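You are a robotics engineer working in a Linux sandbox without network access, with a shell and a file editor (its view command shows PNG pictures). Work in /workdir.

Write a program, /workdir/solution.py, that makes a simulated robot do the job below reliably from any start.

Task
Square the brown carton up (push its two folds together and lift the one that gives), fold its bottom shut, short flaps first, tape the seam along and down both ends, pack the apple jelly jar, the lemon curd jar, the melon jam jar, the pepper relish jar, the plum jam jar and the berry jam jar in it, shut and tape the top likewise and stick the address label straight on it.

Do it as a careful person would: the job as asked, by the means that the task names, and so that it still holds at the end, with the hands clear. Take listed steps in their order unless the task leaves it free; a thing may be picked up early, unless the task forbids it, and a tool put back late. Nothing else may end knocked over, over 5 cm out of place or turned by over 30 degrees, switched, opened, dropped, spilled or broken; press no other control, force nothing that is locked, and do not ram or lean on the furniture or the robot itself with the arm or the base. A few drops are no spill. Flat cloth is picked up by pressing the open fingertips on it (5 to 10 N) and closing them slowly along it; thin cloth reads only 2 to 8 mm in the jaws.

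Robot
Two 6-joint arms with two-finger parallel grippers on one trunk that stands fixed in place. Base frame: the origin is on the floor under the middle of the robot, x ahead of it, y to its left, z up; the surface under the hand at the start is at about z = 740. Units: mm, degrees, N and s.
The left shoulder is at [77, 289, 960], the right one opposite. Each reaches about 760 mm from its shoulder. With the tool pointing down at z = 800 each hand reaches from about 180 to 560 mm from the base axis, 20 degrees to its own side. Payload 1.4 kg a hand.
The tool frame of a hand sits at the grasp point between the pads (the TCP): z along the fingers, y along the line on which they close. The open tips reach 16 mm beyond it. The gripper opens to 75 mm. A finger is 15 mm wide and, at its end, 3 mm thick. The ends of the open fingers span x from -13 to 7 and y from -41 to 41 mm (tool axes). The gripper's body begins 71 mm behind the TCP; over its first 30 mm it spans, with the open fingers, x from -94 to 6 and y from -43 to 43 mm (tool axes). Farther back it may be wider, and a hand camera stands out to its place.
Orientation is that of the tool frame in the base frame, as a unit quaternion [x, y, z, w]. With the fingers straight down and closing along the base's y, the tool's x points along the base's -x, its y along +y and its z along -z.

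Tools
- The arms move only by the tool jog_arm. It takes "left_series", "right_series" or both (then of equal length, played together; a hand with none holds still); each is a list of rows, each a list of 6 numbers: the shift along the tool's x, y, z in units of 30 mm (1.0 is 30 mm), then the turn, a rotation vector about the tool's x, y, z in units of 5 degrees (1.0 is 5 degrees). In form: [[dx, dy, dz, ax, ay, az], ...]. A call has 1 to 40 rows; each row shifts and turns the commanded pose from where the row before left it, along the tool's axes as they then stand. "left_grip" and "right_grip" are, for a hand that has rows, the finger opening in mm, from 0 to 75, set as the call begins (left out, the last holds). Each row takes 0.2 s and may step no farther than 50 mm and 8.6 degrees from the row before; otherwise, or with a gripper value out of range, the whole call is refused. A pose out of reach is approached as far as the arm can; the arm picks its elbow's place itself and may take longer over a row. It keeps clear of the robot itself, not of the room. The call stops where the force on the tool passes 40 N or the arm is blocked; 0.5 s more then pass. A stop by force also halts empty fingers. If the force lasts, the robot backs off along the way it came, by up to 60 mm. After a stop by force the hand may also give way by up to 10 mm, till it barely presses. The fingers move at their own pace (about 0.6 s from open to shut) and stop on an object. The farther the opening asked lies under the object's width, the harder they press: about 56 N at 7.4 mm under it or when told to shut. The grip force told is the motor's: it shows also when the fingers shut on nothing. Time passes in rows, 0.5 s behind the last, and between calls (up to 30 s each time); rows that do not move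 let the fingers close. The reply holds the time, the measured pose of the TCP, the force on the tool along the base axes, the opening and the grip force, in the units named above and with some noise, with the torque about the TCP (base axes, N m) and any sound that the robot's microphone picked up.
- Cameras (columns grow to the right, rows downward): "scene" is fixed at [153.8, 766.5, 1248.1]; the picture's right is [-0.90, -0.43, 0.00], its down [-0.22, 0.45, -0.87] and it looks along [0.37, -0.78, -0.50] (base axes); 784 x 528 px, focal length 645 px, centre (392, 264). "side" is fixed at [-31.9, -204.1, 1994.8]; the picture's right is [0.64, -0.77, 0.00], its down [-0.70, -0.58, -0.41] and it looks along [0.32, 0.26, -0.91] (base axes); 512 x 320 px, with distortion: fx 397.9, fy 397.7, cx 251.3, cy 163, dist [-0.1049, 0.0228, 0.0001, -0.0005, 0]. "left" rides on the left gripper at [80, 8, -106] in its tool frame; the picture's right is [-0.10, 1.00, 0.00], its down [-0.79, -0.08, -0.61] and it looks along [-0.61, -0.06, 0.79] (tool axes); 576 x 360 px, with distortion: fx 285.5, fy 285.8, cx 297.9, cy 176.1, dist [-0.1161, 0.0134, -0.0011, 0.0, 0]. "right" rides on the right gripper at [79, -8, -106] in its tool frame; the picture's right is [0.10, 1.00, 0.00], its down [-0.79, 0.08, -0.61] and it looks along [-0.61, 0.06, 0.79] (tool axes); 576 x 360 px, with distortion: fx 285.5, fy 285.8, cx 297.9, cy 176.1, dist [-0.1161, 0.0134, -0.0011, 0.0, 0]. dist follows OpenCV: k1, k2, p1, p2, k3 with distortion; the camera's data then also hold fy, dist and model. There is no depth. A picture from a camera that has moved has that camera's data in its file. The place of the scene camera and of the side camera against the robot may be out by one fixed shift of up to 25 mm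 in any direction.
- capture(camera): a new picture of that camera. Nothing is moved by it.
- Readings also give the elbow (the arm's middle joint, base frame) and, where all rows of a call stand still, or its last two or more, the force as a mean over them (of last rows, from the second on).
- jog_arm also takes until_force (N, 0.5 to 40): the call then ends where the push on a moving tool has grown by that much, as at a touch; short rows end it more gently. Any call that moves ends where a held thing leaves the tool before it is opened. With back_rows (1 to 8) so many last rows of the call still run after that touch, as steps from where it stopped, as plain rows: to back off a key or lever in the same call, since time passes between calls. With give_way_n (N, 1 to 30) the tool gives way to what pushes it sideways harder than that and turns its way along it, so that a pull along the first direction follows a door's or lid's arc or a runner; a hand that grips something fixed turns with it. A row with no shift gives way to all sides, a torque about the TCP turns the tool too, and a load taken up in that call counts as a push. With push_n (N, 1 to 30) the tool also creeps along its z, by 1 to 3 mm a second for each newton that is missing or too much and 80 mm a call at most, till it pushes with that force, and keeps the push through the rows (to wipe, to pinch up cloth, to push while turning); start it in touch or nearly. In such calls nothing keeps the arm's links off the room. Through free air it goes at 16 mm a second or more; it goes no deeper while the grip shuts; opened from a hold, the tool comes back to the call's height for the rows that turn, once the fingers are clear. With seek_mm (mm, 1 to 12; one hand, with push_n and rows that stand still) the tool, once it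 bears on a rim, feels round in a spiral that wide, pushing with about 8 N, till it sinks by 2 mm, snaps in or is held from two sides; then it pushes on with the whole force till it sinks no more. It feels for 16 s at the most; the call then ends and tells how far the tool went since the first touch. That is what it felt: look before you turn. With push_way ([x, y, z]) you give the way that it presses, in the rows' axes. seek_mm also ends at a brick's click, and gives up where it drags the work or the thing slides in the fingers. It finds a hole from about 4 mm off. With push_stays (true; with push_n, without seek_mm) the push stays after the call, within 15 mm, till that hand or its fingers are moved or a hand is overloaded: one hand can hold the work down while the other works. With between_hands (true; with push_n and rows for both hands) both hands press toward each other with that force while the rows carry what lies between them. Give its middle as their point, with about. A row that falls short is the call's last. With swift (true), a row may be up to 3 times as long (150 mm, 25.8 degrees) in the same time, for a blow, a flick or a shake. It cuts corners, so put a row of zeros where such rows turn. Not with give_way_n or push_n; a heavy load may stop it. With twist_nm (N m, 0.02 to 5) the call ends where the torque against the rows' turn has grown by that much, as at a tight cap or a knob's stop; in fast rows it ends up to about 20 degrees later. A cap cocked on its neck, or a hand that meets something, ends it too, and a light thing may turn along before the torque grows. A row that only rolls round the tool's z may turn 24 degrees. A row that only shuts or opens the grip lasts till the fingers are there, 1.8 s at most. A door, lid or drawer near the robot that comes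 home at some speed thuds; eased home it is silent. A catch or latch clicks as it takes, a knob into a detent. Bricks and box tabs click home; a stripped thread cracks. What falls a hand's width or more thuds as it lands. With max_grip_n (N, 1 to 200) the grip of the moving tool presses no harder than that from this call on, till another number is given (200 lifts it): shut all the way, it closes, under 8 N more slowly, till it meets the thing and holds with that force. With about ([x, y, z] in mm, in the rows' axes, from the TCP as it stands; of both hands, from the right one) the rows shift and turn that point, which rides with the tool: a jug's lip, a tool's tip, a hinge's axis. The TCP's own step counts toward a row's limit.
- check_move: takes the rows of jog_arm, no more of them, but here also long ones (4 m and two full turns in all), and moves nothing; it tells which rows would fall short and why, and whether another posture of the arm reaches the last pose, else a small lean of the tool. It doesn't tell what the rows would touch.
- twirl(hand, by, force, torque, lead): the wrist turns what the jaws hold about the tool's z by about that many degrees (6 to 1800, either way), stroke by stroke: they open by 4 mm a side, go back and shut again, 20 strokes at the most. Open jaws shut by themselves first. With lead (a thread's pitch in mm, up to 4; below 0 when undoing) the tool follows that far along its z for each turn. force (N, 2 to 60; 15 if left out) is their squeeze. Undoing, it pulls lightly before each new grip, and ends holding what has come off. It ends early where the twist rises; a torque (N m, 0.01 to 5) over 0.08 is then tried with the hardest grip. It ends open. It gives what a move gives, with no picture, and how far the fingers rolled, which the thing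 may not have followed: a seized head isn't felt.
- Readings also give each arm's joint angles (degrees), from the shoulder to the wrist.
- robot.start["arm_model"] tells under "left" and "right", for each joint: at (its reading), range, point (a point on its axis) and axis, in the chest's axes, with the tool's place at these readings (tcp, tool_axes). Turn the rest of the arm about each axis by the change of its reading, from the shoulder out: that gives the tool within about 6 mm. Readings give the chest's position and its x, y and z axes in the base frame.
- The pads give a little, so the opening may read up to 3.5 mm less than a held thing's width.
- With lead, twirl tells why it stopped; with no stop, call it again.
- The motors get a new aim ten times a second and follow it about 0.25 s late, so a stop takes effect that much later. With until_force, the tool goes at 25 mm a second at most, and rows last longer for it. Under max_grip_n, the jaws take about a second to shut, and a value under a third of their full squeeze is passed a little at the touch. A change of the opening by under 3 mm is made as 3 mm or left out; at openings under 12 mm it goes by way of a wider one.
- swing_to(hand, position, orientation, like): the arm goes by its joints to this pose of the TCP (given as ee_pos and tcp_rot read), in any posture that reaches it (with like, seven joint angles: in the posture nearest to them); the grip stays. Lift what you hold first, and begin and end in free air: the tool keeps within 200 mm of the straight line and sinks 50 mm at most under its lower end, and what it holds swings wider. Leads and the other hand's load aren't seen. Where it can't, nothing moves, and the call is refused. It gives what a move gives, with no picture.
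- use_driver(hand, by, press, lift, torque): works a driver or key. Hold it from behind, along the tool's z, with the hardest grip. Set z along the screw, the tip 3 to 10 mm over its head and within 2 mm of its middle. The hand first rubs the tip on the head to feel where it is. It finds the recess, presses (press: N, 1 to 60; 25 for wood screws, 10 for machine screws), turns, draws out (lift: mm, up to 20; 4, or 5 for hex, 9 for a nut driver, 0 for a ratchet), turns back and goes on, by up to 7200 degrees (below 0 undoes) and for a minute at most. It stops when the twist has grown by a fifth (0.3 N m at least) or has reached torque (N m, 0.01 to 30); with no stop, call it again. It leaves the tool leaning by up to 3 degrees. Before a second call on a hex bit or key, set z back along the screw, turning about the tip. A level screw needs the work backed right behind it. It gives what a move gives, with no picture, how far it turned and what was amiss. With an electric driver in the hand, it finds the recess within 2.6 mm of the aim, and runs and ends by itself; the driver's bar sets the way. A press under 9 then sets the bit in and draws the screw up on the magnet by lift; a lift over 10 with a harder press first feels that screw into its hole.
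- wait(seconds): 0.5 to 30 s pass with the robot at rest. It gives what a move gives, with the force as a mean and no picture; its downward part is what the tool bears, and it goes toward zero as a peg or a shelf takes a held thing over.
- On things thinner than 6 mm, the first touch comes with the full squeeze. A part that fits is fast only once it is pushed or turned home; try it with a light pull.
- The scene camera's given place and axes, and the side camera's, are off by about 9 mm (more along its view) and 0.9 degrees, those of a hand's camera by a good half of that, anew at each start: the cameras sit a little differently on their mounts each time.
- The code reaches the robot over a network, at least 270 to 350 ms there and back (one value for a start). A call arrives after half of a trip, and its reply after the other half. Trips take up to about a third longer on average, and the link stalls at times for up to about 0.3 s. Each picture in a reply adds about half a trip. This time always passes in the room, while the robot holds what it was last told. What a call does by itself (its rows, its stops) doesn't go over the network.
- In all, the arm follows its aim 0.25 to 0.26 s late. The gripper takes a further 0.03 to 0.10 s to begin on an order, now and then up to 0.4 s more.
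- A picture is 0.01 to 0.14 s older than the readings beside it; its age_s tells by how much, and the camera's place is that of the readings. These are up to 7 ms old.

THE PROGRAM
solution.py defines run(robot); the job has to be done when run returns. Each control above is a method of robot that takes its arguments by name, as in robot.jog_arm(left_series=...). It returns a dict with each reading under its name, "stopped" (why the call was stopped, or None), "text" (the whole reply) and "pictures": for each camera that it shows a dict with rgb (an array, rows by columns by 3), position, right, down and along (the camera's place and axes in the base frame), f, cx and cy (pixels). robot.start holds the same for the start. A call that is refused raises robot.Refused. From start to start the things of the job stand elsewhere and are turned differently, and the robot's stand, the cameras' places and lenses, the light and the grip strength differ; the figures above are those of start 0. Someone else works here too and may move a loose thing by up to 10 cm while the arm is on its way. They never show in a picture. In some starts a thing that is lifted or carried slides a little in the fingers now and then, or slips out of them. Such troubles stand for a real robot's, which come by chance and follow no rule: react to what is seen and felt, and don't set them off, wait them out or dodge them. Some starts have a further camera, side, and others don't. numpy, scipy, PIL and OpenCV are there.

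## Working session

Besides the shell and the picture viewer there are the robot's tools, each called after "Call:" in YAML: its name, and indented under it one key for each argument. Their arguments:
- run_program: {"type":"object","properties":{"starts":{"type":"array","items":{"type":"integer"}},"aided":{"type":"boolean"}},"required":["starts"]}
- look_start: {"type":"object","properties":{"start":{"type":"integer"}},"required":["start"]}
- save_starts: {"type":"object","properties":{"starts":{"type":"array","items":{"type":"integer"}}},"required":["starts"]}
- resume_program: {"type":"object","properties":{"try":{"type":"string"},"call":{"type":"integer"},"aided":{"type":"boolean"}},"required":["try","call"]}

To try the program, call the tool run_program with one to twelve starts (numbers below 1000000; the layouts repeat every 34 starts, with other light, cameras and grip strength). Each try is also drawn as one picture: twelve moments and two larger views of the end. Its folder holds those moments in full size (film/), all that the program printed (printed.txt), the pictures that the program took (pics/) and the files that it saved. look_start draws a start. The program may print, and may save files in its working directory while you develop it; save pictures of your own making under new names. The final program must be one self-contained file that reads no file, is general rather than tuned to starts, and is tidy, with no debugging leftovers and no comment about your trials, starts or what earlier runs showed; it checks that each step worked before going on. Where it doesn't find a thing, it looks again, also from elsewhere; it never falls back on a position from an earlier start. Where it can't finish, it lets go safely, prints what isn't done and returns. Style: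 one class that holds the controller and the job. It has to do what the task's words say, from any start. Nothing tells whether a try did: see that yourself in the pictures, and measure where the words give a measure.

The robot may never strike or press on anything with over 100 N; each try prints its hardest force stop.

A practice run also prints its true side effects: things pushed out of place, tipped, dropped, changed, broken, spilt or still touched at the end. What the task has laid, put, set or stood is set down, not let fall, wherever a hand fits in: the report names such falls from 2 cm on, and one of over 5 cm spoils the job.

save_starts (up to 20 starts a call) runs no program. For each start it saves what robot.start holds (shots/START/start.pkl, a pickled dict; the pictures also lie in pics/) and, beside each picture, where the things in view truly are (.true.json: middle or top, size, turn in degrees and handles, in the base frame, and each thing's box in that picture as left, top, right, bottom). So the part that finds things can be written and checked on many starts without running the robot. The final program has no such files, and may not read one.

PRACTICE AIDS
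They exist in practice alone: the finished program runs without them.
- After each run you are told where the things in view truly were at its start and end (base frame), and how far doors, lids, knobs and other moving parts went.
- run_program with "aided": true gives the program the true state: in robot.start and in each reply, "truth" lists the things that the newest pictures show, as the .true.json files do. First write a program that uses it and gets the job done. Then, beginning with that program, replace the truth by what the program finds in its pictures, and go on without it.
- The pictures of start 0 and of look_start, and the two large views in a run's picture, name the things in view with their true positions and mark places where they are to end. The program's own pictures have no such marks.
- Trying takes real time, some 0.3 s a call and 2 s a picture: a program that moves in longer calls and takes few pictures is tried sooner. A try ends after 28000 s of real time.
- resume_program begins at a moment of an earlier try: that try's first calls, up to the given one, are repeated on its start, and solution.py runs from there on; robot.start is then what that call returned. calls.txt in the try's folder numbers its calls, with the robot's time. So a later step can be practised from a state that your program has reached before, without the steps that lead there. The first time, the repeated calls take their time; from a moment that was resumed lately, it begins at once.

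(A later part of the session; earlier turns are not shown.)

```bash
cd /workdir; cat src/70_shutting.py
```

```text
    # ------------------------------------------------------------ folding the flaps

    def nip(self, hand, way):
        self.travel(hand, backed(way, 45), grip=32, exact=True)
        self.go(hand, way, step=8)
        self.take(hand, "carton's flap", (0.7, 5))

    def fold_short_flap(self, flap):
        """One hand holds the front flap; the other pushes the carton square and the short flap well in."""
        hand, holder = HANDS[flap], HANDS[1 - flap]
        self.track("right", *(self.carton._replace(corner=corner) for corner in (45, 60, 75, 88) if abs(corner - self.carton.corner) > 8))
        self.park(hand)
        self.nip(holder, nip_front(holder, self.carton))
        if goal := self.better_place(self.shutting_ease):
            self.tow(holder, goal)
        square = sheared(self.carton, 90)

        def pushing(corner, fold, push=0, squaring=0, off=0):
            """With two fingertips on it, the flap and its wall stay in line with the hand."""
            return on_flap(sheared(square, corner), flap, fold, np.interp(fold, (0, 90), (45, 24)), 62,
                           np.interp(fold, (30, 60), (-16, 0)), off, push, -square.axes[:, 0] * squaring)
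        first = min(self.carton.corner, 90)
        self.travel(hand, pushing(first, 0, off=30), grip=48, exact=True)
        self.carton = sheared(square, max(first, 72))
        self.go(hand, pushing(first, 0, 1), pushing(max(first, 65), 4, 2), pushing(max(first, 78), 8, 2.5), step=6)
        self.go(hand, pushing(90, 15, 3), pushing(90, 30, 3.5), step=3)
        self.go(hand, pushing(90, 50, 4), pushing(90, 70, 4, 1), step=5)
        for squaring in (2, 4, 0, 5.5, -2):
            self.go(hand, pushing(90, 82, 4, squaring), pushing(90, 100, 4, squaring), step=6)
            reached = self.miss(hand)[2] < 10 and np.linalg.norm(self.miss(hand)) < 18
            if reached:
                self.go(hand, pushing(90, 112, 4, 1), pushing(90, 124, 4), step=6)
                break
        self.go(hand, *(pushing(90, fold) for fold in (100, 85, 70, 50, 30)), pushing(90, 20, off=30), step=8)
        self.release(holder, 32)
        self.go(holder, backed(self.way[holder], 50))
        self.carton = folded(square, flap, 66) if reached else self.carton
        self.require(reached, "a short flap does not go down")

    def hold_short_flaps(self):
        """The left hand presses the left flap down, and the right one's open fingers take over both short flaps."""
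        carton = self.carton
        holding = [on_flap(carton, LEFT, fold, 64, 30, 15, off, push, slant=20)
                   for fold, off, push in ((45, 25, 0), (60, 0, 0), (80, 0, 3), (90, 0, 5))]
        self.travel("left", holding[0], grip=0, exact=True)
        self.go("left", *holding[1:], step=6)
        self.travel("right", on_short_flaps(carton, 80, 18), grip=75)
        self.go("right", on_short_flaps(carton, 50, 15), exact=True)
        self.go("right", *(on_short_flaps(carton, *stage) for stage in ((24, 9, 1), (13, 4, 2.5), (3, 0, 4))), step=5)
        self.carton = folded(folded(carton, LEFT, 85), RIGHT, 85)
        self.go("left", self.shifted("left", (0, 10, 15)), self.shifted("left", (0, 70, 45)), step=10)

    def fold_front_flap(self):
        """While the left hand holds the carton, the right one leaves the short flaps and pushes the front flap down."""
        carton, hold, (e, n, _) = self.carton, self.way["left"], self.carton.axes.T

        def pushing(fold, push=0, off=0):
            return on_flap(carton, FRONT, fold, np.interp(fold, (0, 90), (35, 22)), 62, -30, off, push)
        self.go("right", on_short_flaps(carton, 20), on_short_flaps(carton, 105, 15))
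        self.go("right", raised(pushing(0, off=22), 38), pushing(0, off=22), grip=50, exact=True)

        def push(*stages, more=1.0):
            """Harder pushes come with a pull that squares the carton, which frees the short flaps' edges."""
            ways = [pushing(*stage) for stage in stages]
            ways = [way._replace(force=way.force * more + e * (more - 1) * 4) for way in ways]
            self.move({"right": ways, "left": [hold._replace(force=hold.force - 0.8 * way.force * (1, 1, 0)) for way in ways]}, step=6)
            return self.miss("right") @ n > -17 and self.miss("right")[2] < 10
        for more in (1, 1.4, 1.9):
            if push((0, 1), (8, 3), (18, 5.5), (30, 7), (42, 6.5), more=more) and push((65, 8), (80, 8), (92, 9)):
                break
            push((30, 0, 12), (5, 0, 15))
        else:
            raise self.Failed("the front flap does not go down")
        push((70, 2), (45,), (40, 0, 25))
        self.carton = folded(carton, FRONT, 49)

    def fold_long_flaps(self):
        """The left hand turns the back flap over the short ones and holds the carton by it, till
        the right one has folded the front flap and holds both shut."""
        self.shift(self.shutting_ease, 2)
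        front, back = np.maximum(self.carton.upper[FRONT:], 6)
        if front < 25:
            self.hold_short_flaps()
        self.nip("left", nip_back(self.carton, back))
        self.go("left", *(nip_back(self.carton, fold, fold / 28) for fold in np.linspace(back, 75, 7)), nip_back(self.carton, 86, 7), step=6)
        self.carton = folded(self.carton, BACK, 45)
        if front < 25:
            self.fold_front_flap()
        self.carton = folded(self.carton, BACK, 86)
        self.track("right")
        carton = self.carton
        self.travel("right", raised(on_long_flaps(carton, 45), 28), grip=44, exact=True)
        self.go("right", *(on_long_flaps(carton, *stage) for stage in ((48, 0), (58, 3), (66, 6), (74, 8))), step=5)
        self.go("left", nip_back(carton, 75))
        self.release("left", 14)
        self.go("left", backed(self.way["left"], 50))
        self.go("right", on_long_flaps(carton, 82, 11), on_long_flaps(carton, 90, 14), step=5)
        self.carton = carton._replace(upper=vec(89, 89, 50, 50))
        self.require(abs(self.miss("right")[2] - 6) < 8 and np.linalg.norm(self.miss("right")) < 26, "the long flaps do not go down")

    # ------------------------------------------------------------ taping

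    def take_gun(self, grasp):
        self.approach("left", "gun", lambda gun: raised(on_gun(gun, grasp), 75), 75)
        way = on_gun(self.places["gun"], grasp)
        self.go("left", raised(way, 45), way, step=10, exact=True)
        self.take("left", "gun", (17, 27), 3.8, grasp.R.T @ (vec(20, 0, GUN_MIDDLE) - grasp.p),
                  moved(GUN_BALLS, -grasp.R.T @ grasp.p, grasp.R.T))
        self.go("left", raised(way, 20), step=8)

    def put_gun(self, gun, grasp):
        way = on_gun(gun, grasp)
        self.travel("left", raised(way, 20), exact=True)
        self.set_down("left", way, 75)
        self.places["gun"] = gun
        self.go("left", raised(way, 75))

    def move_gun(self, goal):
        """Lay the gun in another place, held as suits both places."""
        room = self.room("left", 75, ["gun", "table"])
        self.park("right")
        grasp = max(GUN_CARRIES, key=lambda grasp: min(10, room(*(raised(on_gun(gun, grasp), up) for up in (0, 75)
                                                                  for gun in (self.places["gun"], goal)))))
        self.take_gun(grasp)
        self.put_gun(goal, grasp)

    def ready_gun(self):
        """See that the gun lies where the left hand can take it the way it is used, away from the carton."""
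        self.seek("left", "gun")
        if self.gun_home is None:
            self.gun_home = self.places["gun"]
        room, edge = self.room("left", 75, ["gun", "table"]), self.places["table edge"][0]
        hub = vec(*self.gun_home[:2], 0) + rz(self.gun_home[2]) @ HUB
        beside = np.vstack([moved(hand_balls("left", 50), *clasp("left", vec(390, -20, 815), 0, roll, 30)[:2]) for roll in (-30, 60)])

        def merit(gun):
            ways = [raised(on_gun(gun, grasp), up) for grasp in (GUN_CARRIES[0], GUN_USE) for up in (0, 75)]
            blocks = placed_blocks(KINDS["gun"].solid, vec(*gun[:2], 0), rz(gun[2]))
            return min(room(*ways), self.room_for(blocks, ["gun"]), 12) + min(block_gap(beside, stacked(blocks)), CLEAR) / 10
        guns = [vec(*(vec(x, y, 0) - rz(yaw) @ HUB)[:2], yaw) for x, y, yaw in
                product(np.arange(edge + 70, 580, 30), hub[1] - np.arange(0, 100, 30), range(-100, -19, 10))]
        gun = max(guns, key=lambda gun: merit(gun) - np.linalg.norm(gun - self.gun_home) / 200)
        if merit(self.places["gun"]) < merit(gun) - 6:
            self.move_gun(gun)

    def return_gun(self):
        for _ in range(3):
            self.seek("left", "gun")
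            off = self.places["gun"] - self.gun_home
            if np.linalg.norm(off[:2]) < 22 and abs(wrap(off[2])) < 12:
                return
            self.move_gun(self.gun_home)
        raise self.Failed("the gun does not go back to its place")

    def roll_on_top(self, start, end, step):
        """Press the roller on the seam and draw it along."""
        carton = self.carton
        sunk = self.feel({"left": rolling(carton, start, ON_TOP, 18, -3 * Z)})["left"]
        self.require(abs(sunk) < 15, "the gun did not come down on the seam")
        self.go("left", *(rolling(carton, along, ON_TOP - sunk, 18, -5.5 * Z) for along in (start, end)), step=step)
        self.go("left", rolling(carton, end - 4, ON_TOP - sunk + 2, 18))

    def roll_on_end(self, hand, heights, slope, hold):
        """Press the roller on the end wall at that hand's side and draw it along, while the right hand holds the carton."""
        carton, side = self.carton, SIDE[hand]

        def press(up, push, deeper=0):
            way = rolling(carton, -side * (ON_END - deeper), up, slope, X * side * push)
            self.move({"left": [way], "right": [hold._replace(force=hold.force - way.force / 2)]}, step=2.7)
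        press(heights[0], 1.5)
        deeper, push = np.clip(side * self.miss("left") @ carton.axes[:, 0], 0, 8), 4.2 + self.weight() / 10
        for up, share in ((heights[0], 1), (heights[1], 1), (heights[1], 0)):
            press(up, push * share, deeper)

    def tack(self):
        """A short strip of tape keeps the long flaps shut when the right hand leaves them."""
        if not self.way["right"].force.any():
            self.ready_gun()
            self.fold_long_flaps()
        self.take_gun(GUN_USE)
        carton = self.carton
        self.travel("left", rolling(carton, -220, 110, 15))
        self.go("left", rolling(carton, -150, 105, 18), rolling(carton, -20, 88, 18), exact=True)
        self.heard()
        self.roll_on_top(-20, -88, 4)
        self.go("left", rolling(carton, -110, 80, 18), rolling(carton, -240, 90, 15), step=8)
        self.require(len(self.heard("rip")) > 1, "the tape does not stick")
        self.go("right", on_long_flaps(carton, 90), raised(on_long_flaps(carton, 90), 70), step=8)
        self.carton = carton._replace(upper=np.full(4, 90.0))

    def tape(self):
        """One strip up the right end, along the seam and down the left end. Tape rips off
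        the roll for as long as it sticks, and snaps where the strip ends."""
        if self.holding:
            self.track("right")
        else:
            self.ready_gun()
            self.shift(self.shutting_ease, 2)
            self.take_gun(GUN_USE)
        carton = self.carton
        self.travel("right", on_front_edge(carton, 25), grip=0, exact=True)
        sunk = self.feel({"right": on_front_edge(carton, 0, -3 * Z)})["right"]
        self.require(abs(sunk) < 12, "the hand did not come down on the carton")
        hold = on_front_edge(carton, -sunk, -11 * Z)
        self.go("right", hold)
        self.go("left", *(rolling(carton, *stage) for stage in ((-150, 100, 15, NONE, 15), (0, 95, 15, NONE, 15), (140, 84, 20),
                                                                (140, 55, 16), (136, 2, 15))), exact=True)
        self.heard()
        self.roll_on_end("right", (2, 42), 15, hold)
        first = self.heard("rip", "snap")
        if not self.packed:  # the empty carton turns a little under that push
            carton = self.carton = changed(carton, np.r_[-1, 1.5, 1.5, np.zeros(5)])
        self.go("left", rolling(carton, 128, 74, 17), rolling(carton, 100, 74, 18), step=5)
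        self.roll_on_top(97, -88, 5.5)
        self.go("left", rolling(carton, -105, 75, 25), rolling(carton, -130, 70, 40), rolling(carton, -132, 38, 50), step=5)
        middle = self.heard("rip", "snap")
        self.roll_on_end("left", (36, -1), 50, hold)
        last = self.heard("rip", "snap")
        self.go("left", rolling(carton, -230, 30, 30), rolling(carton, -260, 110, 15), step=10)
        self.go("right", on_front_edge(carton, 0), on_front_edge(carton, 60), step=8)
        self.park("right")
        self.put_gun(self.places["gun"], GUN_USE)
        self.note("tape", first, middle, last)
        self.require(first[-2:] == last[:2] == ["rip"] * 2 and len(middle) > 3 and "snap" not in middle, "the tape does not stick all along")
```

```bash
cd /workdir; cat src/75_turning.py src/39_poses.py
```

```text
    # ------------------------------------------------------------ turning the carton over

    def clasps(self, grip_point, goal, roll):
        """The carton, lifted by a point of its ends and tipped a quarter turn away from the robot
        onto a place, step by step; with each step the pivot, the azimuth and the hands' roll."""
        steps = []
        for t, up in [(0, 0), *((t, 12) for t in np.linspace(0, 1, 11)), (1, -3)]:
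            between = tipped(self.carton, 90 * t, grip_point, goal, min(2 * t, 1))
            steps.append((between, within(between, *grip_point) + Z * up, heading(between), roll - 90 * t))
        return steps

    def quarter_turn(self, grip_point, wanted):
        """Tip the carton between both hands, and put it down near a place."""
        rooms = {hand: self.room(hand, 50, ["carton", "table"]) for hand in HANDS}
        edge = self.places["table edge"][0]

        def merit(goal, steps):
            hands = min(rooms[hand](*(clasp(hand, *steps[k][1:], off) for k, off in ((0, 16), (4, 0), (8, 0), (-1, 16))))
                        for hand in HANDS)
            space = min(self.room_for(carton_blocks(carton), ["carton"]) for carton, *_ in steps[3::3])
            return min(hands, 15) + 3 * min(hands, 2) + 2 * min(space, steps[-1][0].centre[0] - edge - 45, 12) \
                - np.linalg.norm(goal - wanted) / 8
        self.shift(lambda carton: 2 * max(self.ease(carton, lambda carton: [
            (hand, clasp(hand, within(carton, *grip_point), heading(carton), roll, off)) for hand in HANDS for off in (0, 16)])
            for roll in ROLLS), 6)
        plans = [(goal, self.clasps(grip_point, goal, roll))
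                 for goal, roll in product(vec(*product(range(340, 461, 20), (-20, 0, 20))), ROLLS)]
        steps = max(plans, key=lambda plan: merit(*plan))[1]
        for hand in HANDS:
            self.travel(hand, clasp(hand, *steps[0][1:], 16), grip=50)
        self.settle(*HANDS)
        self.move({hand: [clasp(hand, *steps[0][1:], 5), clasp(hand, *steps[0][1:], 1, 8)] for hand in HANDS}, step=4)
        self.move({hand: [clasp(hand, *step[1:], 1, 8) for step in steps[1:]] for hand in HANDS}, step=8, swing=3)
        self.carton = steps[-1][0]
        self.move({hand: [clasp(hand, *steps[-1][1:], off) for off in (4, 16)] for hand in HANDS}, step=8)

    def tip_over(self):
        self.quarter_turn(vec(0, -15, 0), (410, 0))

    def set_upright(self):
        self.quarter_turn(vec(0, 0, -22), self.best_place(upright(410, -20, lower=90), self.packing_ease).centre[:2])
        self.carton = upright(*self.carton.centre[:2], lower=90)

    # ------------------------------------------------------------ the label

    def label_ways(self, label):
        """The way to pinch the label's free end, and to peel it off."""
        edge = vec(*label[:2], LABEL_HEIGHT) - rz(label[2]) @ X * LABEL_SIZE[0] / 2
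        return [level_hand(edge + rz(label[2]) @ vec(forth, 0, up), label[2]) for forth, up in
                ((-45, 55), (-28, 9), (22, 9), (18, 14), (8, 19), (-15, 27), (-35, 45), (-45, 80), (-45, 120))]

    def make_room_for_label(self):
        self.park("left")
        self.seek("right", "label")
        hand = np.vstack([self.arm("right", self.reach("right", way)[0], hand_balls("right", 56))
                          for way in self.label_ways(self.places["label"])])
        self.shift(lambda carton: min(block_gap(hand, stacked(carton_blocks(carton))), self.ease(carton, label_needs)))

    def stick_label(self):
        """Lay the label along the back flap; the left hand presses it down while the right one slides out."""
        carton = self.carton
        self.approach("right", "label", lambda label: self.label_ways(label)[0], 56)
        _, before, pinch, *peel = self.label_ways(self.places["label"])
        self.go("right", before, exact=True)
        self.go("right", pinch, step=6)
        self.take("right", "address label", (-1, 1.5), balls=[0, 0, 60, 45])
        self.go("right", *peel, step=5)
        lay, press = partial(laying, carton), partial(on_label, carton)
        self.travel("right", lay(20, 100), exact=True)
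        self.go("right", lay(20, 70), exact=True)
        self.go("right", lay(20, 58), lay(26, 45), lay(34, 25), lay(37, 8), step=5)
        self.carried["right"] = np.zeros((0, 4))
        self.travel("left", press(-40, 30), grip=0, exact=True)
        self.go("left", press(-40, 0, 4), press(-40, 0, 8), step=5)
        self.go("left", press(-40, 15), press(-8, 25), press(-8, 0, 4), press(-8, 0, 9), step=5)
        self.release("right", 10)
        self.go("right", *(lay(*stage) for stage in ((50, 10), (65, 10), (80, 12), (100, 20), (130, 40))), step=4)
        self.go("left", press(-8, 25), press(38, 25), press(38, 0, 4), press(38, 0, 8), step=5)
        self.go("left", press(38, 25), press(-60, 70), step=8)
        self.check_label()

    def check_label(self):
        self.park("left")
        self.track("right")
        self.places["stuck label"] = vec(*within(self.carton, 0, 30, 0)[:2], heading(self.carton) + 90)
        self.seek("right", "stuck label")
        self.note("label", self.places["stuck label"], self.carton.centre, heading(self.carton))
        self.require(abs(wrap(self.places["stuck label"][2] - heading(self.carton), 90)) < 9, "the label is askew")


# ---------------------------------------------------------------- how the hands meet the things

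PAD = vec(-3, 0, 0)
NIP = vec(-3, 0, 8)
KNUCKLE = vec(-3, 0, 13)
ROLLER = vec(141.5, -50.5, GUN_MIDDLE)
ON_TOP, ON_END = LONG_HINGE + 13.5, LONG / 2 + 16  # the roller's axis on the shut carton, from the carton's middle
ROLLS = (46, 54, 62)  # how far the hands may be rolled as they clasp the carton to tip it
ASIDE = -410.0  # jars wait to the right of this y
CARRY_HEIGHT = TABLE + 35  # where a jar is held to be moved on the table
# The folds give only when pushed at the level of their creases. With the outer finger on the table,
# the inner one is at that height above it when the hand has that tilt and opening.
AT_FOLD = {"left": (4.0, 24, 4.0), "right": (8.7, 20, 19.4)}
# The hand on the gun's handle, in the gun's axes: as it may be taken to be moved, and as it is used.
GUN_CARRIES = [Way(vec(-68, -17, GUN_MIDDLE - 4), R) for R in (lean(0, 24), lean(0, 5), lean(180, 5), lean(180, 24))]
GUN_USE = Way(vec(-65, -17, GUN_MIDDLE - 8), ry(-15) @ DOWN @ rz(180))
GUN_BALLS = vec([-135, -17, 0, 22], [-45, -17, 0, 22], [105, -25, 0, 28], [141, -50, -14, 15], [141, -50, 14, 15],
                *[(33 + 30 * cos(a), 8 + 30 * sin(a), 0, 29) for a in range(0, 360, 60)]) + (0, 0, GUN_MIDDLE, 0)
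# Where the jars go: along the carton, the TCP's place across it, the hand's tilt along and across it,
# and the height at which the jar is held.
Slot = namedtuple("Slot", "along across tilt side hold")
SLOTS = [Slot(along, across, tilt, side, hold) for along, tilt, hold in ((-73, 40, 772), (68, 3, 780), (-5, 0, 778))
         for across, side in ((-23, -13), (28, 18))]


def stretch(spot):
    """How far a spot on the table is from the right arm's foot."""
    return np.linalg.norm((spot - shoulder("right"))[:2])


def raised(way, by):
    return way._replace(p=way.p + Z * by, force=NONE)


def backed(way, by):
    return way._replace(p=way.p - way.R[:, 2] * by, force=NONE)


def over(way, share=1.0):
    """Above and behind a way point, where the hand's camera sees what the hand is going for."""
    return raised(backed(way, 40 * share), 40 * share)


def stepped(places):
    """A path through places (x, y, yaw) in short steps."""
    return np.vstack([places[0], *(np.linspace(a, b, 2 + int(np.linalg.norm((b - a) * (1, 1, 3)) / 15))[1:]
                                   for a, b in zip(places, places[1:]))])


def heading(carton):
    """The azimuth of the direction across the carton's length."""
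    return atan(carton.axes[0, 0], -carton.axes[1, 0])


def within(carton, along, across, up):
    return carton.centre + carton.axes @ vec(along, across, up)


def aimed(azimuth, tilt, x):
    """The axes of a tool that is tilted toward an azimuth, with its x as near as may be to a direction."""
    z = lean(azimuth, tilt)[:, 2]
    return frame(z, cross(z, x))


def sheared(carton, corner):
    """The carton with another corner angle and its front wall where it was."""
    shift = vec(cos(corner) - cos(carton.corner), sin(corner) - sin(carton.corner), 0) * SHORT / 2
    return carton._replace(centre=within(carton, *shift), corner=corner)


def tipped(carton, tilt, point, spot, share):
    """The carton tipped away from the robot about its length. One of its points has gone a share
    of the way to a spot, and that share of its heading is gone."""
    axes = rz(heading(carton) * (1 - share)) @ ry(tilt) @ rz(-heading(carton)) @ carton.axes
    pivot = within(carton, *point) * (1 - share) + vec(*spot[:2], 0) * share
    return resting(carton._replace(centre=pivot - axes @ point, axes=axes))


def lifted(carton, by):
    return carton._replace(centre=carton.centre + Z * by)


def folded(carton, flap, fold):
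    return carton._replace(upper=np.where(np.arange(4) == flap, fold, carton.upper))


def at_fold(hand, flat, inward, up, lean_more=0, squeeze=0, press=0):
    """A fingertip at a crease of the flat carton, or some way inward of it and above it."""
    (height, tilt, opening), side = AT_FOLD[hand], SIDE[hand]
    R = rz(flat[2]) @ rx(-side * (tilt + lean_more)) @ ry(-np.interp(flat[0], (400, 520), (14, 25))) @ DOWN
    outward = rz(flat[2]) @ Y * side
    point = vec(*flat[:2], TABLE + height + up) + rz(flat[2]) @ X * -15 + outward * ((LONG + SHORT) / 2 - inward)
    return place(point, R, -outward * squeeze - Z * press, (4, -side * (opening / 2 + 3), 16))


def opening_shift(flat):
    """How far the carton slides to the right as it opens, to stay within the right hand's reach."""
    return np.clip(flat[1] - 70, 0, 150)


def opening_ways(flat, corner, squeeze=0, felt=None):
    """Both hands at the folds of the carton opened that far; felt tells where they met the folds."""
    (left, left_up), (right, right_up) = ((felt or {}).get(hand, (0, 0)) for hand in HANDS)
    shift, climb = np.interp(corner, (55, 90), (0, opening_shift(flat))), np.interp(corner, (45, 58), (0, 12))
    rise, hard = SHORT * sin(corner) - np.interp(corner, (50, 90), (0, 12)), max(squeeze - 12, 0)
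    return {"left": at_fold("left", flat, left + shift + climb * cos(corner) / max(sin(corner), 0.5), left_up + climb,
                            np.interp(corner, (60, 90), (0, 10)), squeeze - hard / 2, 0.7 * hard),
            "right": at_fold("right", flat, right - shift + SHORT * (1 - cos(corner)) * (1 - min(hard, 3) / 5), right_up + rise,
                             np.interp(corner, (10, 23, 50, 90), (0, 22, 22, 10)), squeeze, hard / 5)}


def opened(flat):
    """The lying carton as it springs back after the opening."""
    return resting(sheared(flat_carton(*(flat - rz(flat[2]) @ Y * opening_shift(flat))), 44))


def on_flap(carton, flap, fold, tilt, up=62, along=0, off=0, push=0, extra=NONE, slant=0):
    """Fingertips on an upper flap, side by side along its crease."""
    (middle, out, level), a = walls(carton)[flap], carton.axes[:, 2]
    rising, inward = a * cos(fold) - out * sin(fold), -out * cos(fold) - a * sin(fold)
    hinge = middle + a * (SHORT_HINGE, LONG_HINGE)[flap // 2] + level * along
    R = aimed(atan(-out[1], -out[0]) + slant, tilt, out)
    return place(hinge + rising * up - inward * (9 + off), R, inward * push + extra, KNUCKLE)


def nip_front(hand, carton):
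    """The fingers about the top of the front flap, on the hand's own side."""
    (middle, _, e), (_, n, a) = walls(carton)[FRONT], carton.axes.T
    side = SIDE[hand]
    R = turn(-side * 33 * n) @ frame(-a, side * n)
    aside = np.interp(90 + side * (carton.corner - 90), (42, 80), (46, 70))
    return place(middle - e * side * aside + a * (LONG_HINGE + FLAP - 19), R, at=NIP)


def nip_bend(carton):
    """How steeply the hand has to come at a flap of the lying carton, to keep the wrist off the trunk."""
    return np.interp(carton.centre[0], (380, 410, 480), (42, 35, 15))


def nip_upper(carton, bend=0):
    """The right hand's fingers about the flap of the wall that is uppermost in the lying carton."""
    (middle, _, e), (_, n, a) = walls(carton)[BACK], carton.axes.T
    R = turn(-bend * e) @ turn(30 * n) @ frame(-a, -n)
    return place(middle - e * 30 + a * (LONG_HINGE + FLAP - 22), R, at=NIP)


def nip_back(carton, fold, press=0):
    """The left hand's fingers about the left end of the back flap, with their flat sides toward the seam."""
    e, n, a = carton.axes.T
    rising = a * cos(fold) - n * sin(fold)
    z = e * cos(28) - rising * sin(28)
    return place(within(carton, -90, (SHORT + CARD) / 2, LONG_HINGE) + rising * 53, frame(z, cross(z, rising)), -a * press, NIP)


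def on_short_flaps(carton, height, along=0, push=0):
    """The right hand's open fingers, one on each short flap."""
    e, _, a = carton.axes.T
    return place(within(carton, along, -25, SHORT_HINGE + 2 + height), turn(20 * e) @ frame(-a, -e), -a * push)


def on_long_flaps(carton, fold, push=0):
    """The right hand's half open fingers across the seam, one of them going with the front flap."""
    _, n, a = carton.axes.T
    point = within(carton, 85, 54 * (sin(fold) - 1) - 2 * cos(fold), LONG_HINGE + 2 + 54 * cos(fold))
    return place(point, lean(heading(carton) + 90, 45), push * (n * np.interp(fold, (48, 74, 82), (0.33, 0.14, -0.08)) - a))


def on_front_edge(carton, height, force=NONE):
    """The right hand's shut fingers on the shut carton, laid low to leave the seam free."""
    return place(within(carton, 38, -57, LONG_HINGE + 2.5 + height), lean(heading(carton) + 15, 68, -78), force)


def on_gun(gun, grasp):
    return Way(vec(*gun[:2], 0) + rz(gun[2]) @ grasp.p, rz(gun[2]) @ grasp.R)


def rolling(carton, along, up, slope, force=NONE, across=0):
    """The left hand with the gun's roller at a place of the carton and its nose sloping to the right."""
    e, _, a = carton.axes.T
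    nose, keel = e * sin(slope) - a * cos(slope), e * cos(slope) + a * sin(slope)
    R = np.column_stack([nose, keel, cross(nose, keel)]) @ GUN_USE.R
    return place(within(carton, along, across, up), R, carton.axes @ force, GUN_USE.R.T @ (ROLLER - GUN_USE.p))


def clasp(hand, pivot, azimuth, roll, off=0, push=0):
    """Open fingertips against the end wall on the hand's side, rolled about the carton's length."""
    inward, under = rz(azimuth) @ -Y * SIDE[hand], rz(azimuth) @ ry(-roll) @ -Z
    z, x = inward * cos(16) + under * sin(16), under * cos(16) - inward * sin(16)
    return place(pivot - inward * (LONG / 2 + CARD + off), frame(z, cross(z, x)), inward * push, (-8, 0, 16))


def on_jar(spot, azimuth, tilt, height):
    """The fingers about a jar; a hand that lies low takes it nearer to its tips."""
    return place(vec(*spot[:2], height), lean(azimuth, tilt), at=PAD + Z * np.interp(tilt, (45, 63, 65), (0, 11, 20)))


def in_carton(carton, along, across, height, tilt, side=0):
    """The right hand with a jar in the open carton."""
    R = turn(side * carton.axes[:, 0]) @ lean(heading(carton) + 90, tilt)
    return place(vec(*within(carton, along, across, 0)[:2], height), R, at=PAD)


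def into_slot(carton, slot):
    """The way down to a jar's slot, with the wrist and the camera clear of the flaps."""
    entry, tilt = min(slot.along, 30) + 15 * (slot.along < -30), max(slot.tilt, 15)
    return [in_carton(carton, entry, 0, 975, tilt), in_carton(carton, entry, 0, 935, tilt),
            in_carton(carton, slot.along, 0, 850, slot.tilt),
            *(in_carton(carton, slot.along, slot.across, slot.hold + up, slot.tilt, slot.side) for up in (38, 12))]


def level_hand(point, azimuth):
    """The right hand nearly level, with its fingers one above the other."""
    return place(point, lean(azimuth, 57, 90))


def laying(carton, along, up):
    """The right hand with the label over the back flap."""
    return level_hand(within(carton, along, 26, LONG_HINGE + 2 + up), heading(carton) + 90)


def on_label(carton, along, up, push=0):
    """The left hand's shut fingers on the label."""
    return place(within(carton, along, 28, LONG_HINGE + 2 + up), aimed(heading(carton) - 70, 20, Y), -Z * push)


def shutting_needs(carton):
    """The hands' way points that are hardest to reach in shutting and taping a carton."""
    return [("left", backed(nip_back(carton, 75), 45)), ("left", nip_back(carton, 40)), ("left", on_flap(carton, LEFT, 0, 45, off=30)),
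            ("left", rolling(carton, -ON_END, -5, 50)), ("left", rolling(carton, 140, 84, 20)),
            ("right", on_short_flaps(carton, 105, 15)), ("right", on_flap(carton, RIGHT, 124, 24))]


def packing_needs(carton):
    return [("right", way) for slot in SLOTS[::2] for way in into_slot(carton, slot)[::2]]


def label_needs(carton):
    return [("right", laying(carton, 20, 100)), ("right", laying(carton, 130, 40)), ("left", on_label(carton, 38, 25))]
```

```bash
cd /workdir; cat src/50_seeing.py src/55_watching.py src/38_kinds.py
```

```text
    # ------------------------------------------------------------ seeing

    def view_of(self, camera, picture):
        """A picture as a view; a hand's camera is placed by the arm's joints."""
        rgb, f, centre = rectified(picture, self.gains[camera])
        p, R = camera_pose(picture)
        arms = np.vstack([self.arm_now(hand) for hand in HANDS])
        if camera in HANDS:
            seat, seat_axes = self.seat[camera]
            state = self.links(camera, inverse(camera, p - R @ seat_axes.T @ seat, R @ seat_axes.T)[0])
        else:
            state = (p, R)
        view = self.located(View(camera, rgb, p, R, f, centre, arms, state, {}), self.error)
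        if camera in HANDS:
            own = moved(self.balls(camera), *true_pose(camera, state, self.error[camera]))
            arms = np.vstack([own, self.arm_now(OTHER[camera])])
        return view._replace(arms=arms[np.linalg.norm(arms[:, :3] - view.p, axis=1) > arms[:, 3] + 32])

    def located(self, view, error):
        """A view with its camera where the errors put it."""
        if view.camera in HANDS:
            (p, R), (seat, seat_axes) = true_pose(view.camera, view.state, error[view.camera]), self.seat[view.camera]
            mount = error[view.camera][MOUNT]
            return view._replace(p=p + R @ (seat + mount[:3]), R=R @ turn(mount[3:]) @ seat_axes)
        (p, R), off = view.state, error[view.camera]
        return view._replace(p=p + off[:3], R=turn(off[3:]) @ R)

    def look(self, *cameras):
        return [self.view_of(c, self.robot.capture(camera=c)["pictures"][c]) for c in cameras]

    def viewpoints(self, hand, target, distances):
        """Free way points from which a hand's camera sees a target past the fingers, with their postures."""
        seat, seat_axes = self.seat[hand]
        sight, clearance = seat_axes @ unit(vec(0, -0.2, 1)), self.clearance(hand)
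        for azimuth, tilt, roll, distance in product(range(-180, 180, 20), (0.01, 15, 30, 45), range(-180, 180, 30), distances):
            R = lean(azimuth, tilt, roll)
            way = Way(target - R @ (seat + sight * distance), R)
            if (R @ sight)[2] < -0.65:
                q, margin = self.reach(hand, way)
                if margin > 8 and clearance(q) > CLEAR:
                    yield way, q

    def park(self, *hands):
        for hand in hands:
            self.travel(hand, self.parking[hand])

    def choose_parking(self, scene):
        """Places for idle hands from which they hide little of the table from the scene camera."""
        spots = vec(*product(range(300, 601, 50), range(-200, 301, 50), (760, 860)))
        for hand in HANDS:
            ways = [Way(shoulder(hand) + rz(azimuth * SIDE[hand]) @ vec(out, 0, up), lean(azimuth * SIDE[hand], tilt))
                    for azimuth in (10, 30, 50, 75) for out, up, tilt in ((260, 30, 0), (300, 110, 25), (320, 220, 55))]
            seen = [visible(scene._replace(arms=self.arm(hand, self.reach(hand, way)[0], self.balls(hand))), spots).mean()
                    for way in ways]
            self.parking[hand] = ways[np.argmax(seen + np.linspace(0.05, 0, len(ways)))]

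    def tour(self, hand, target, count):
        """Pictures of a target from postures that differ as much as may be."""
        ways, postures = zip(*self.viewpoints(hand, target, (290, 360, 440)))
        postures = np.array(postures) * (1.5, 1.5, 1.5, 1, 1, 0.5)
        chosen = [np.linalg.norm(postures - postures.mean(0), axis=1).argmin()]
        while len(chosen) < count:
            chosen.append(np.linalg.norm(postures[:, None] - postures[chosen], axis=2).min(1).argmax())
        views, last = [], chosen[0]
        while chosen:
            last = chosen.pop(np.linalg.norm(postures[chosen] - postures[last], axis=1).argmin())
            self.travel(hand, ways[last], grip=75)
            self.rest(hand)
            views += self.look(hand)
        self.park(hand)
        return views

    def inspect(self, hand, target, distance=330, rank=0):
        """A picture of a target, from above if that can be had; rank picks other viewpoints."""
        now = self.posture(hand)
        sight = self.seat[hand][1][:, 2]
        ways = sorted(self.viewpoints(hand, target, (distance, 1.25 * distance, 1.6 * distance)), key=lambda w:
                      np.linalg.norm(w[1] - now) / 2 + 150 * (w[0].R @ sight)[2] + np.linalg.norm(w[0].p - target) / 3)
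        if not ways:
            return []
        self.travel(hand, ways[rank * 7 % len(ways)][0])
        self.rest(hand)
        return self.look(hand)

    # ------------------------------------------------------------ finding things

    def candidates(self, name, views, near, reach, step, turns=(0,), count=1):
        """The likeliest places (x, y, yaw) of a thing around a place, each with its score."""
        shape, tone, _ = KINDS[name]
        found = peaks(*search(views, tone, placed(shape, *near),
                              vec(*near[:2], TABLE + 40), reach, step, turns), count)
        return [(near + change, score) for change, score in found]

    def refined(self, name, views, rough):
        """A thing's place fitted to its edges, and the share of them that was found."""
        shape, tone, _ = KINDS[name]
        points = placed(shape, *rough).points
        views = sorted(views, key=lambda v: -visible(v, points).mean() * unit(v.p - points[0])[2] / np.linalg.norm(v.p - points[0]))
        return fit(views[:6], tone, lambda v: placed(shape, *v), rough,
                   (10, 10, 0 if name in JAR_HUES else 5), (6, 4, 3), slack=1.5)

    def find(self, name, views, near, reach, turns=(0,), step=6, least=0.3):
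        """Look for a thing in pictures and note its place; False if it is not there."""
        for rough, score in self.candidates(name, views, near, reach, step, turns):
            where, share = self.refined(name, views, rough)
            self.note(name, score, share)
            if score > least and share > least / 1.5:
                self.places[name] = slits_to_the_left(views, where) if name == "flat" else where
                return True
        return False

    def find_jars(self, views, near, reach):
        """Look for jars, told apart by their lids; gives the places of those seen."""
        seen = {}
        for rough, score in self.candidates("apple jelly", views, vec(*near[:2], 0), reach, 4, count=9):
            where, share = self.refined("apple jelly", views, rough)
            lid = colours_at(views, np.vstack([circle(vec(*where[:2], JAR_TOP - down), radius).points
                                               for radius, down in ((20, 0), (24, 4))]))
            self.note('jar', score, share)
            if score > 0.2 and share > 0.3 and len(lid):
                votes = {name: hue_share(lid, hue) for name, hue in JAR_HUES.items()}
                name = max(votes, key=votes.get)
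                self.note('vote', name, votes[name])
                if votes[name] > 0.45:
                    seen.setdefault(name, where)
        return seen

    # ------------------------------------------------------------ calibrating

    def flat_edges(self, view):
        """The flat carton's edges in a picture whose camera may be some degrees out."""
        tone, rough = lit_card_tone, self.places["flat"]
        start = [*self.candidates("flat", [view], rough, 70, 10, np.arange(-15, 16, 3)), (rough, 0)][0][0]

        def model(v):
            return posed(FLAT_OUTLINE._replace(points=FLAT_OUTLINE.points - Z * TABLE),
                         vec(v[0], v[1], TABLE + v[3]), turn((v[4], v[5], 0)) @ rz(v[2]))
        values, share = fit([view], tone, model, np.r_[start, NONE], (25, 25, 4, 15, 3, 3), (16, 10, 6, 4, 3), 0)
        return [(view, {"flat": snap(view, tone, model(values), 3)})] if share > 0.5 else []

    def edges_in(self, views, names, reach):
        """For each view the edges near where these things are expected."""
        shapes = {name: placed(KINDS[name].shape, *self.places[name]) for name in names}
        return [(view, {name: snap(self.located(view, self.error), KINDS[name].tone, shapes[name], reach)
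                        for name in names}) for view in views]

    def bundle(self, sightings, tips):
        """Fit the errors of arms and cameras, and the things' places, to the edges and fingertips seen."""
        names = list(sightings[0][1])
        start = {**self.error, **{name: self.places[name] for name in names}}
        ends = np.cumsum([len(part) for part in start.values()])[:-1]

        def misses(values):
            trial = dict(zip(start, np.split(values, ends)))
            points = {name: KINDS[name].shape.points @ rz(trial[name][2]).T + (*trial[name][:2], 0) for name in names}
            out = []
            for view, edges in sightings:
                view = self.located(view, trial)
                out += [misfit(view, points[name], edges[name]) / 3 for name in names]
            for hand, (view, pixels) in tips.items():
                p, R = true_pose(hand, view.state, trial[hand])
                out += [(project(self.located(view, trial), p + FINGERS[:, 0, 1] @ R.T) - pixels).ravel() / 3] * 20
            return np.concatenate(out)
        values = np.concatenate(list(start.values()))
        mean = np.concatenate([part * (name in names) for name, part in start.items()])
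        spread = np.concatenate([ARM_SPREAD, ARM_SPREAD, SCENE_SPREAD] + [(90, 90, 20 * (name not in JAR_HUES)) for name in names])
        for scale in (1.5, 0.5, 0.25):
            values = adjust(misses, values, mean, spread, scale, rounds=1)
        for name, part in zip(start, np.split(values, ends)):
            (self.places if name in names else self.error)[name] = part
        self.way = {hand: Way(*self.pose(hand)) for hand in HANDS}
        return np.mean(np.abs(misses(values)) < 0.5)

    def calibrate(self, views, rough):
        """Find the arms' errors and the flat carton from the hands' pictures of it; gives the fingertips' pixels."""
        found = self.candidates("flat", views[::2], rough, 120, 20, np.arange(-90, 90, 7.5))
        self.require(found, "the flat carton is not to be seen")
        self.places["flat"] = found[0][0]
        tips = {}
        for hand in HANDS:
            own = [view for view in views if view.camera == hand]
            expected = project(own[0]._replace(p=self.seat[hand][0], R=self.seat[hand][1]), FINGERS)
            tips[hand] = own[0], np.array([edges[0, 1] + finger_shift(own, edges) for edges in expected])
        sightings = sum((self.flat_edges(view) for view in views), [])
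        self.require(len(sightings) > len(views) / 2, "the flat carton's edges are not clear")
        self.bundle(sightings, tips)
        self.places["flat"] = slits_to_the_left([self.located(view, self.error) for view in views], self.places["flat"])
        self.require(self.bundle(self.edges_in(views, ["flat"], 6), tips) > 0.7, "the pictures of the carton disagree")
        return tips

    def align_scene(self, scene, names):
        """Shift the scene camera so that it sees things about where the hands found them."""
        scene = self.located(scene, self.error)
        results = [search([scene], KINDS[name].tone, placed(KINDS[name].shape, *self.places[name]),
                          vec(*self.places[name][:2], TABLE), 72, 6) for name in names]
        total = sum(ndimage.maximum_filter(score, (1, 3, 3)) + score for score, _ in results)
        self.error["scene"][:2] -= results[0][1].reshape(-1, 3)[total.argmax(), :2]

    def tours(self):
        """Both hands' pictures of the flat carton, taken while it lay still."""
        for _ in range(3):
            before = self.look("scene")[0]
            found = self.candidates("flat", [before], vec(450, 130, 0), (220, 240), 20, np.arange(-90, 90, 7.5))
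            self.require(found, "the flat carton is not to be seen")
            rough = found[0][0]
            views = [view for hand in HANDS for view in self.tour(hand, vec(rough[0], rough[1] + 30 * SIDE[hand] - 30, TABLE), 9)]
            after = self.look("scene")[0]
            spots = vec(*product(range(-240, 241, 4), range(-240, 241, 4), [TABLE + 10])) + (*rough[:2], 0)
            pixels = project(after, spots[visible(after, spots)])
            if np.mean(abs(tone_at(after, lit_card_tone, pixels) - tone_at(before, lit_card_tone, pixels)) > 0.6) < 0.012:
                return views, after, rough
        raise self.Failed("the carton does not lie still")

    def survey(self):
        """Calibrate arms and cameras and find everything on the table."""
        self.choose_parking(self.view_of("scene", self.robot.start["pictures"]["scene"]))
        self.park(*HANDS)
        views, scene, rough = self.tours()
        tips = self.calibrate(views, rough)
        views = [self.located(view, self.error) for view in views]
        turns = np.arange(-40, 41, 8)
        for rank in range(4):
            for hand, targets in (("right", ((340, -170), (600, -140))), ("left", ((640, 40), (490, 420)))):
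                views += sum((self.inspect(hand, vec(*target, TABLE + 40), rank=rank) for target in targets), [])
                self.park(hand)
            self.find("table edge", views, vec(270, 0, 0), (150, 0), least=0.1)
            self.find("leaflet", views, vec(770, 130, 0), (180, 200), turns[2:-2], 14)
            self.find("gun", views, vec(520, 430, 0), (220, 200), turns, 12)
            self.find("label", views, vec(640, -150, 0), (200, 180), turns, 8)
            self.places.update(self.find_jars(views, (500, -50), 340))
            missing = sorted(KINDS.keys() - self.places.keys() - {"stuck label"})
            if not missing:
                break
        self.require(not missing, "not found: " + ", ".join(missing))
        names = ["flat", "gun", "label", *JAR_HUES]
        self.align_scene(scene, names)
        for reach in (7, 3):
            self.bundle(self.edges_in(views + [scene], names, reach), tips)
        del self.places["clutter"]

    # ------------------------------------------------------------ following things

    def locate(self, name, views, reach):
        """Look for a thing near where it was; False if it is not there."""
        if name in JAR_HUES:
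            seen = self.find_jars(views, self.places[name], reach)
            self.places[name] = seen.get(name, self.places[name])
            return name in seen
        turns = np.arange(-8, 9, 4) if reach < 50 else np.arange(-88, 89, 8)
        return self.find(name, views, self.places[name], reach, turns, 6 if reach < 50 else 12)

    def seek(self, hand, name):
        """Find a thing again, from more and more places."""
        views = []
        for rank in range(4):
            views += self.inspect(hand, vec(*self.places[name][:2], TABLE + 30), rank=rank)
            if any(self.locate(name, views, reach) for reach in (36, 144, 144 + 48 * rank)):
                return
        raise self.Failed(f"cannot find the {name}")

    def approach(self, hand, name, hover, opening):
        """Bring a hand to hover(place) of a thing, and see from there that the thing is still in that place."""
        for attempt in range(5):
            before = self.places[name]
            self.travel(hand, hover(before), grip=opening, exact=True)
            if not self.locate(name, self.look(hand), 24):
                self.seek(hand, name)
                if attempt and np.linalg.norm(self.places[name][:2] - before[:2]) < 5:
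                    return self.travel(hand, hover(self.places[name]), exact=True)
            elif np.linalg.norm(self.places[name][:2] - before[:2]) < 12:
                return
        raise self.Failed(f"the {name} does not stay in its place")

    def fitted(self, views, guess, reach):
        """The carton fitted to its outline in pictures, and the share of the outline that was found."""
        shape, turns = block_shape(carton_blocks(guess)), np.arange(-12, 13, 4) * (1 + reach // 60)
        for shift, _ in peaks(*search(views, card_tone, shape, guess.centre, reach, reach / 6, turns), 1):
            guess = changed(guess, np.r_[shift, np.zeros(5)])
        spread = np.r_[10, 10, 4, 1.5 if guess.corner > 80 else 6, np.where(guess.upper > 0, 8, 4)]
        change, share = fit(views, card_tone, lambda v: block_shape(carton_blocks(changed(guess, v))),
                            np.zeros(8), spread, (14, 9, 6, 4, 3))
        return changed(guess, change), share

    def track(self, hand, *others):
        """Look at the opened carton with a free hand, and note how it stands: about as it is
        thought to, or as one of the other guesses."""
        views = []
        for rank in range(3):
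            views += self.inspect(hand, self.carton.centre, rank=rank) + self.look("scene")[rank > 0:]
            for reach in (36, 120):
                carton, share = max((self.fitted(views, guess, reach) for guess in (self.carton, *others)),
                                    key=lambda result: result[1])
                self.note("carton", reach, share)
                if share > 0.5 - 0.04 * rank:
                    self.carton = carton
                    return
        raise self.Failed("cannot make out how the carton stands")


# A kind of thing at x = y = yaw = 0: what is looked for in pictures, the tone inside that, and the
# blocks that the arms keep clear of.
Kind = namedtuple("Kind", "shape tone solid")

JAR_HUES = {"apple jelly": 112, "lemon curd": 48, "melon jam": 21, "pepper relish": 1, "plum jam": 277, "berry jam": 225}
JAR = Kind(circle(Z * JAR_TOP, 16), pale_tone, drum(Z * (TABLE + JAR_TOP) / 2, 24.5, (JAR_TOP - TABLE) / 2))
GUN_MIDDLE = TABLE + 29
HANDLE = Block(vec(-92, -17, GUN_MIDDLE), np.eye(3), vec(59, 11, 20))
HUB = vec(33, 8, TABLE + 54.5)
KINDS = {
    **dict.fromkeys(JAR_HUES, JAR),
    "flat": Kind(FLAT_OUTLINE, lit_card_tone, (standing((0, 0), 0, (253, 363, 13)),)),
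    "gun": Kind(joined(block_shape([HANDLE], 10), circle(HUB, 36)._replace(blocks=drum(HUB, 36, 0.05, 12))), red_tone,
                (HANDLE, standing((33, 8), 0, (105, 105, 58)), standing((112, -28), -42, (100, 50, 58)))),
    "label": Kind(rectangle(Z * LABEL_HEIGHT, LABEL_SIZE), white_tone,
                  (standing((26, 0), 0, (120, 120, 75)), Block(Z * LABEL_HEIGHT, np.eye(3), vec(57, 38, 1)))),
    "stuck label": Kind(rectangle(Z * (TABLE + 2 * LONG_HINGE + CARD), LABEL_SIZE), white_tone, ()),
    "leaflet": Kind(line(vec(0, -210, TABLE), vec(0, 210, TABLE)), green_tone,
                    (Block(vec(68, 0, TABLE + 133), ry(27), vec(6, 220, 155)), standing((120, 0), 0, (200, 440, 30)))),
    "table edge": Kind(line(vec(0, 420, TABLE), vec(0, -180, TABLE)), green_tone, ()),
    "clutter": Kind(None, None, (standing((500, 100), 0, (660, 1200, 95)), standing((800, 100), 0, (320, 1200, 290)))),
}
```

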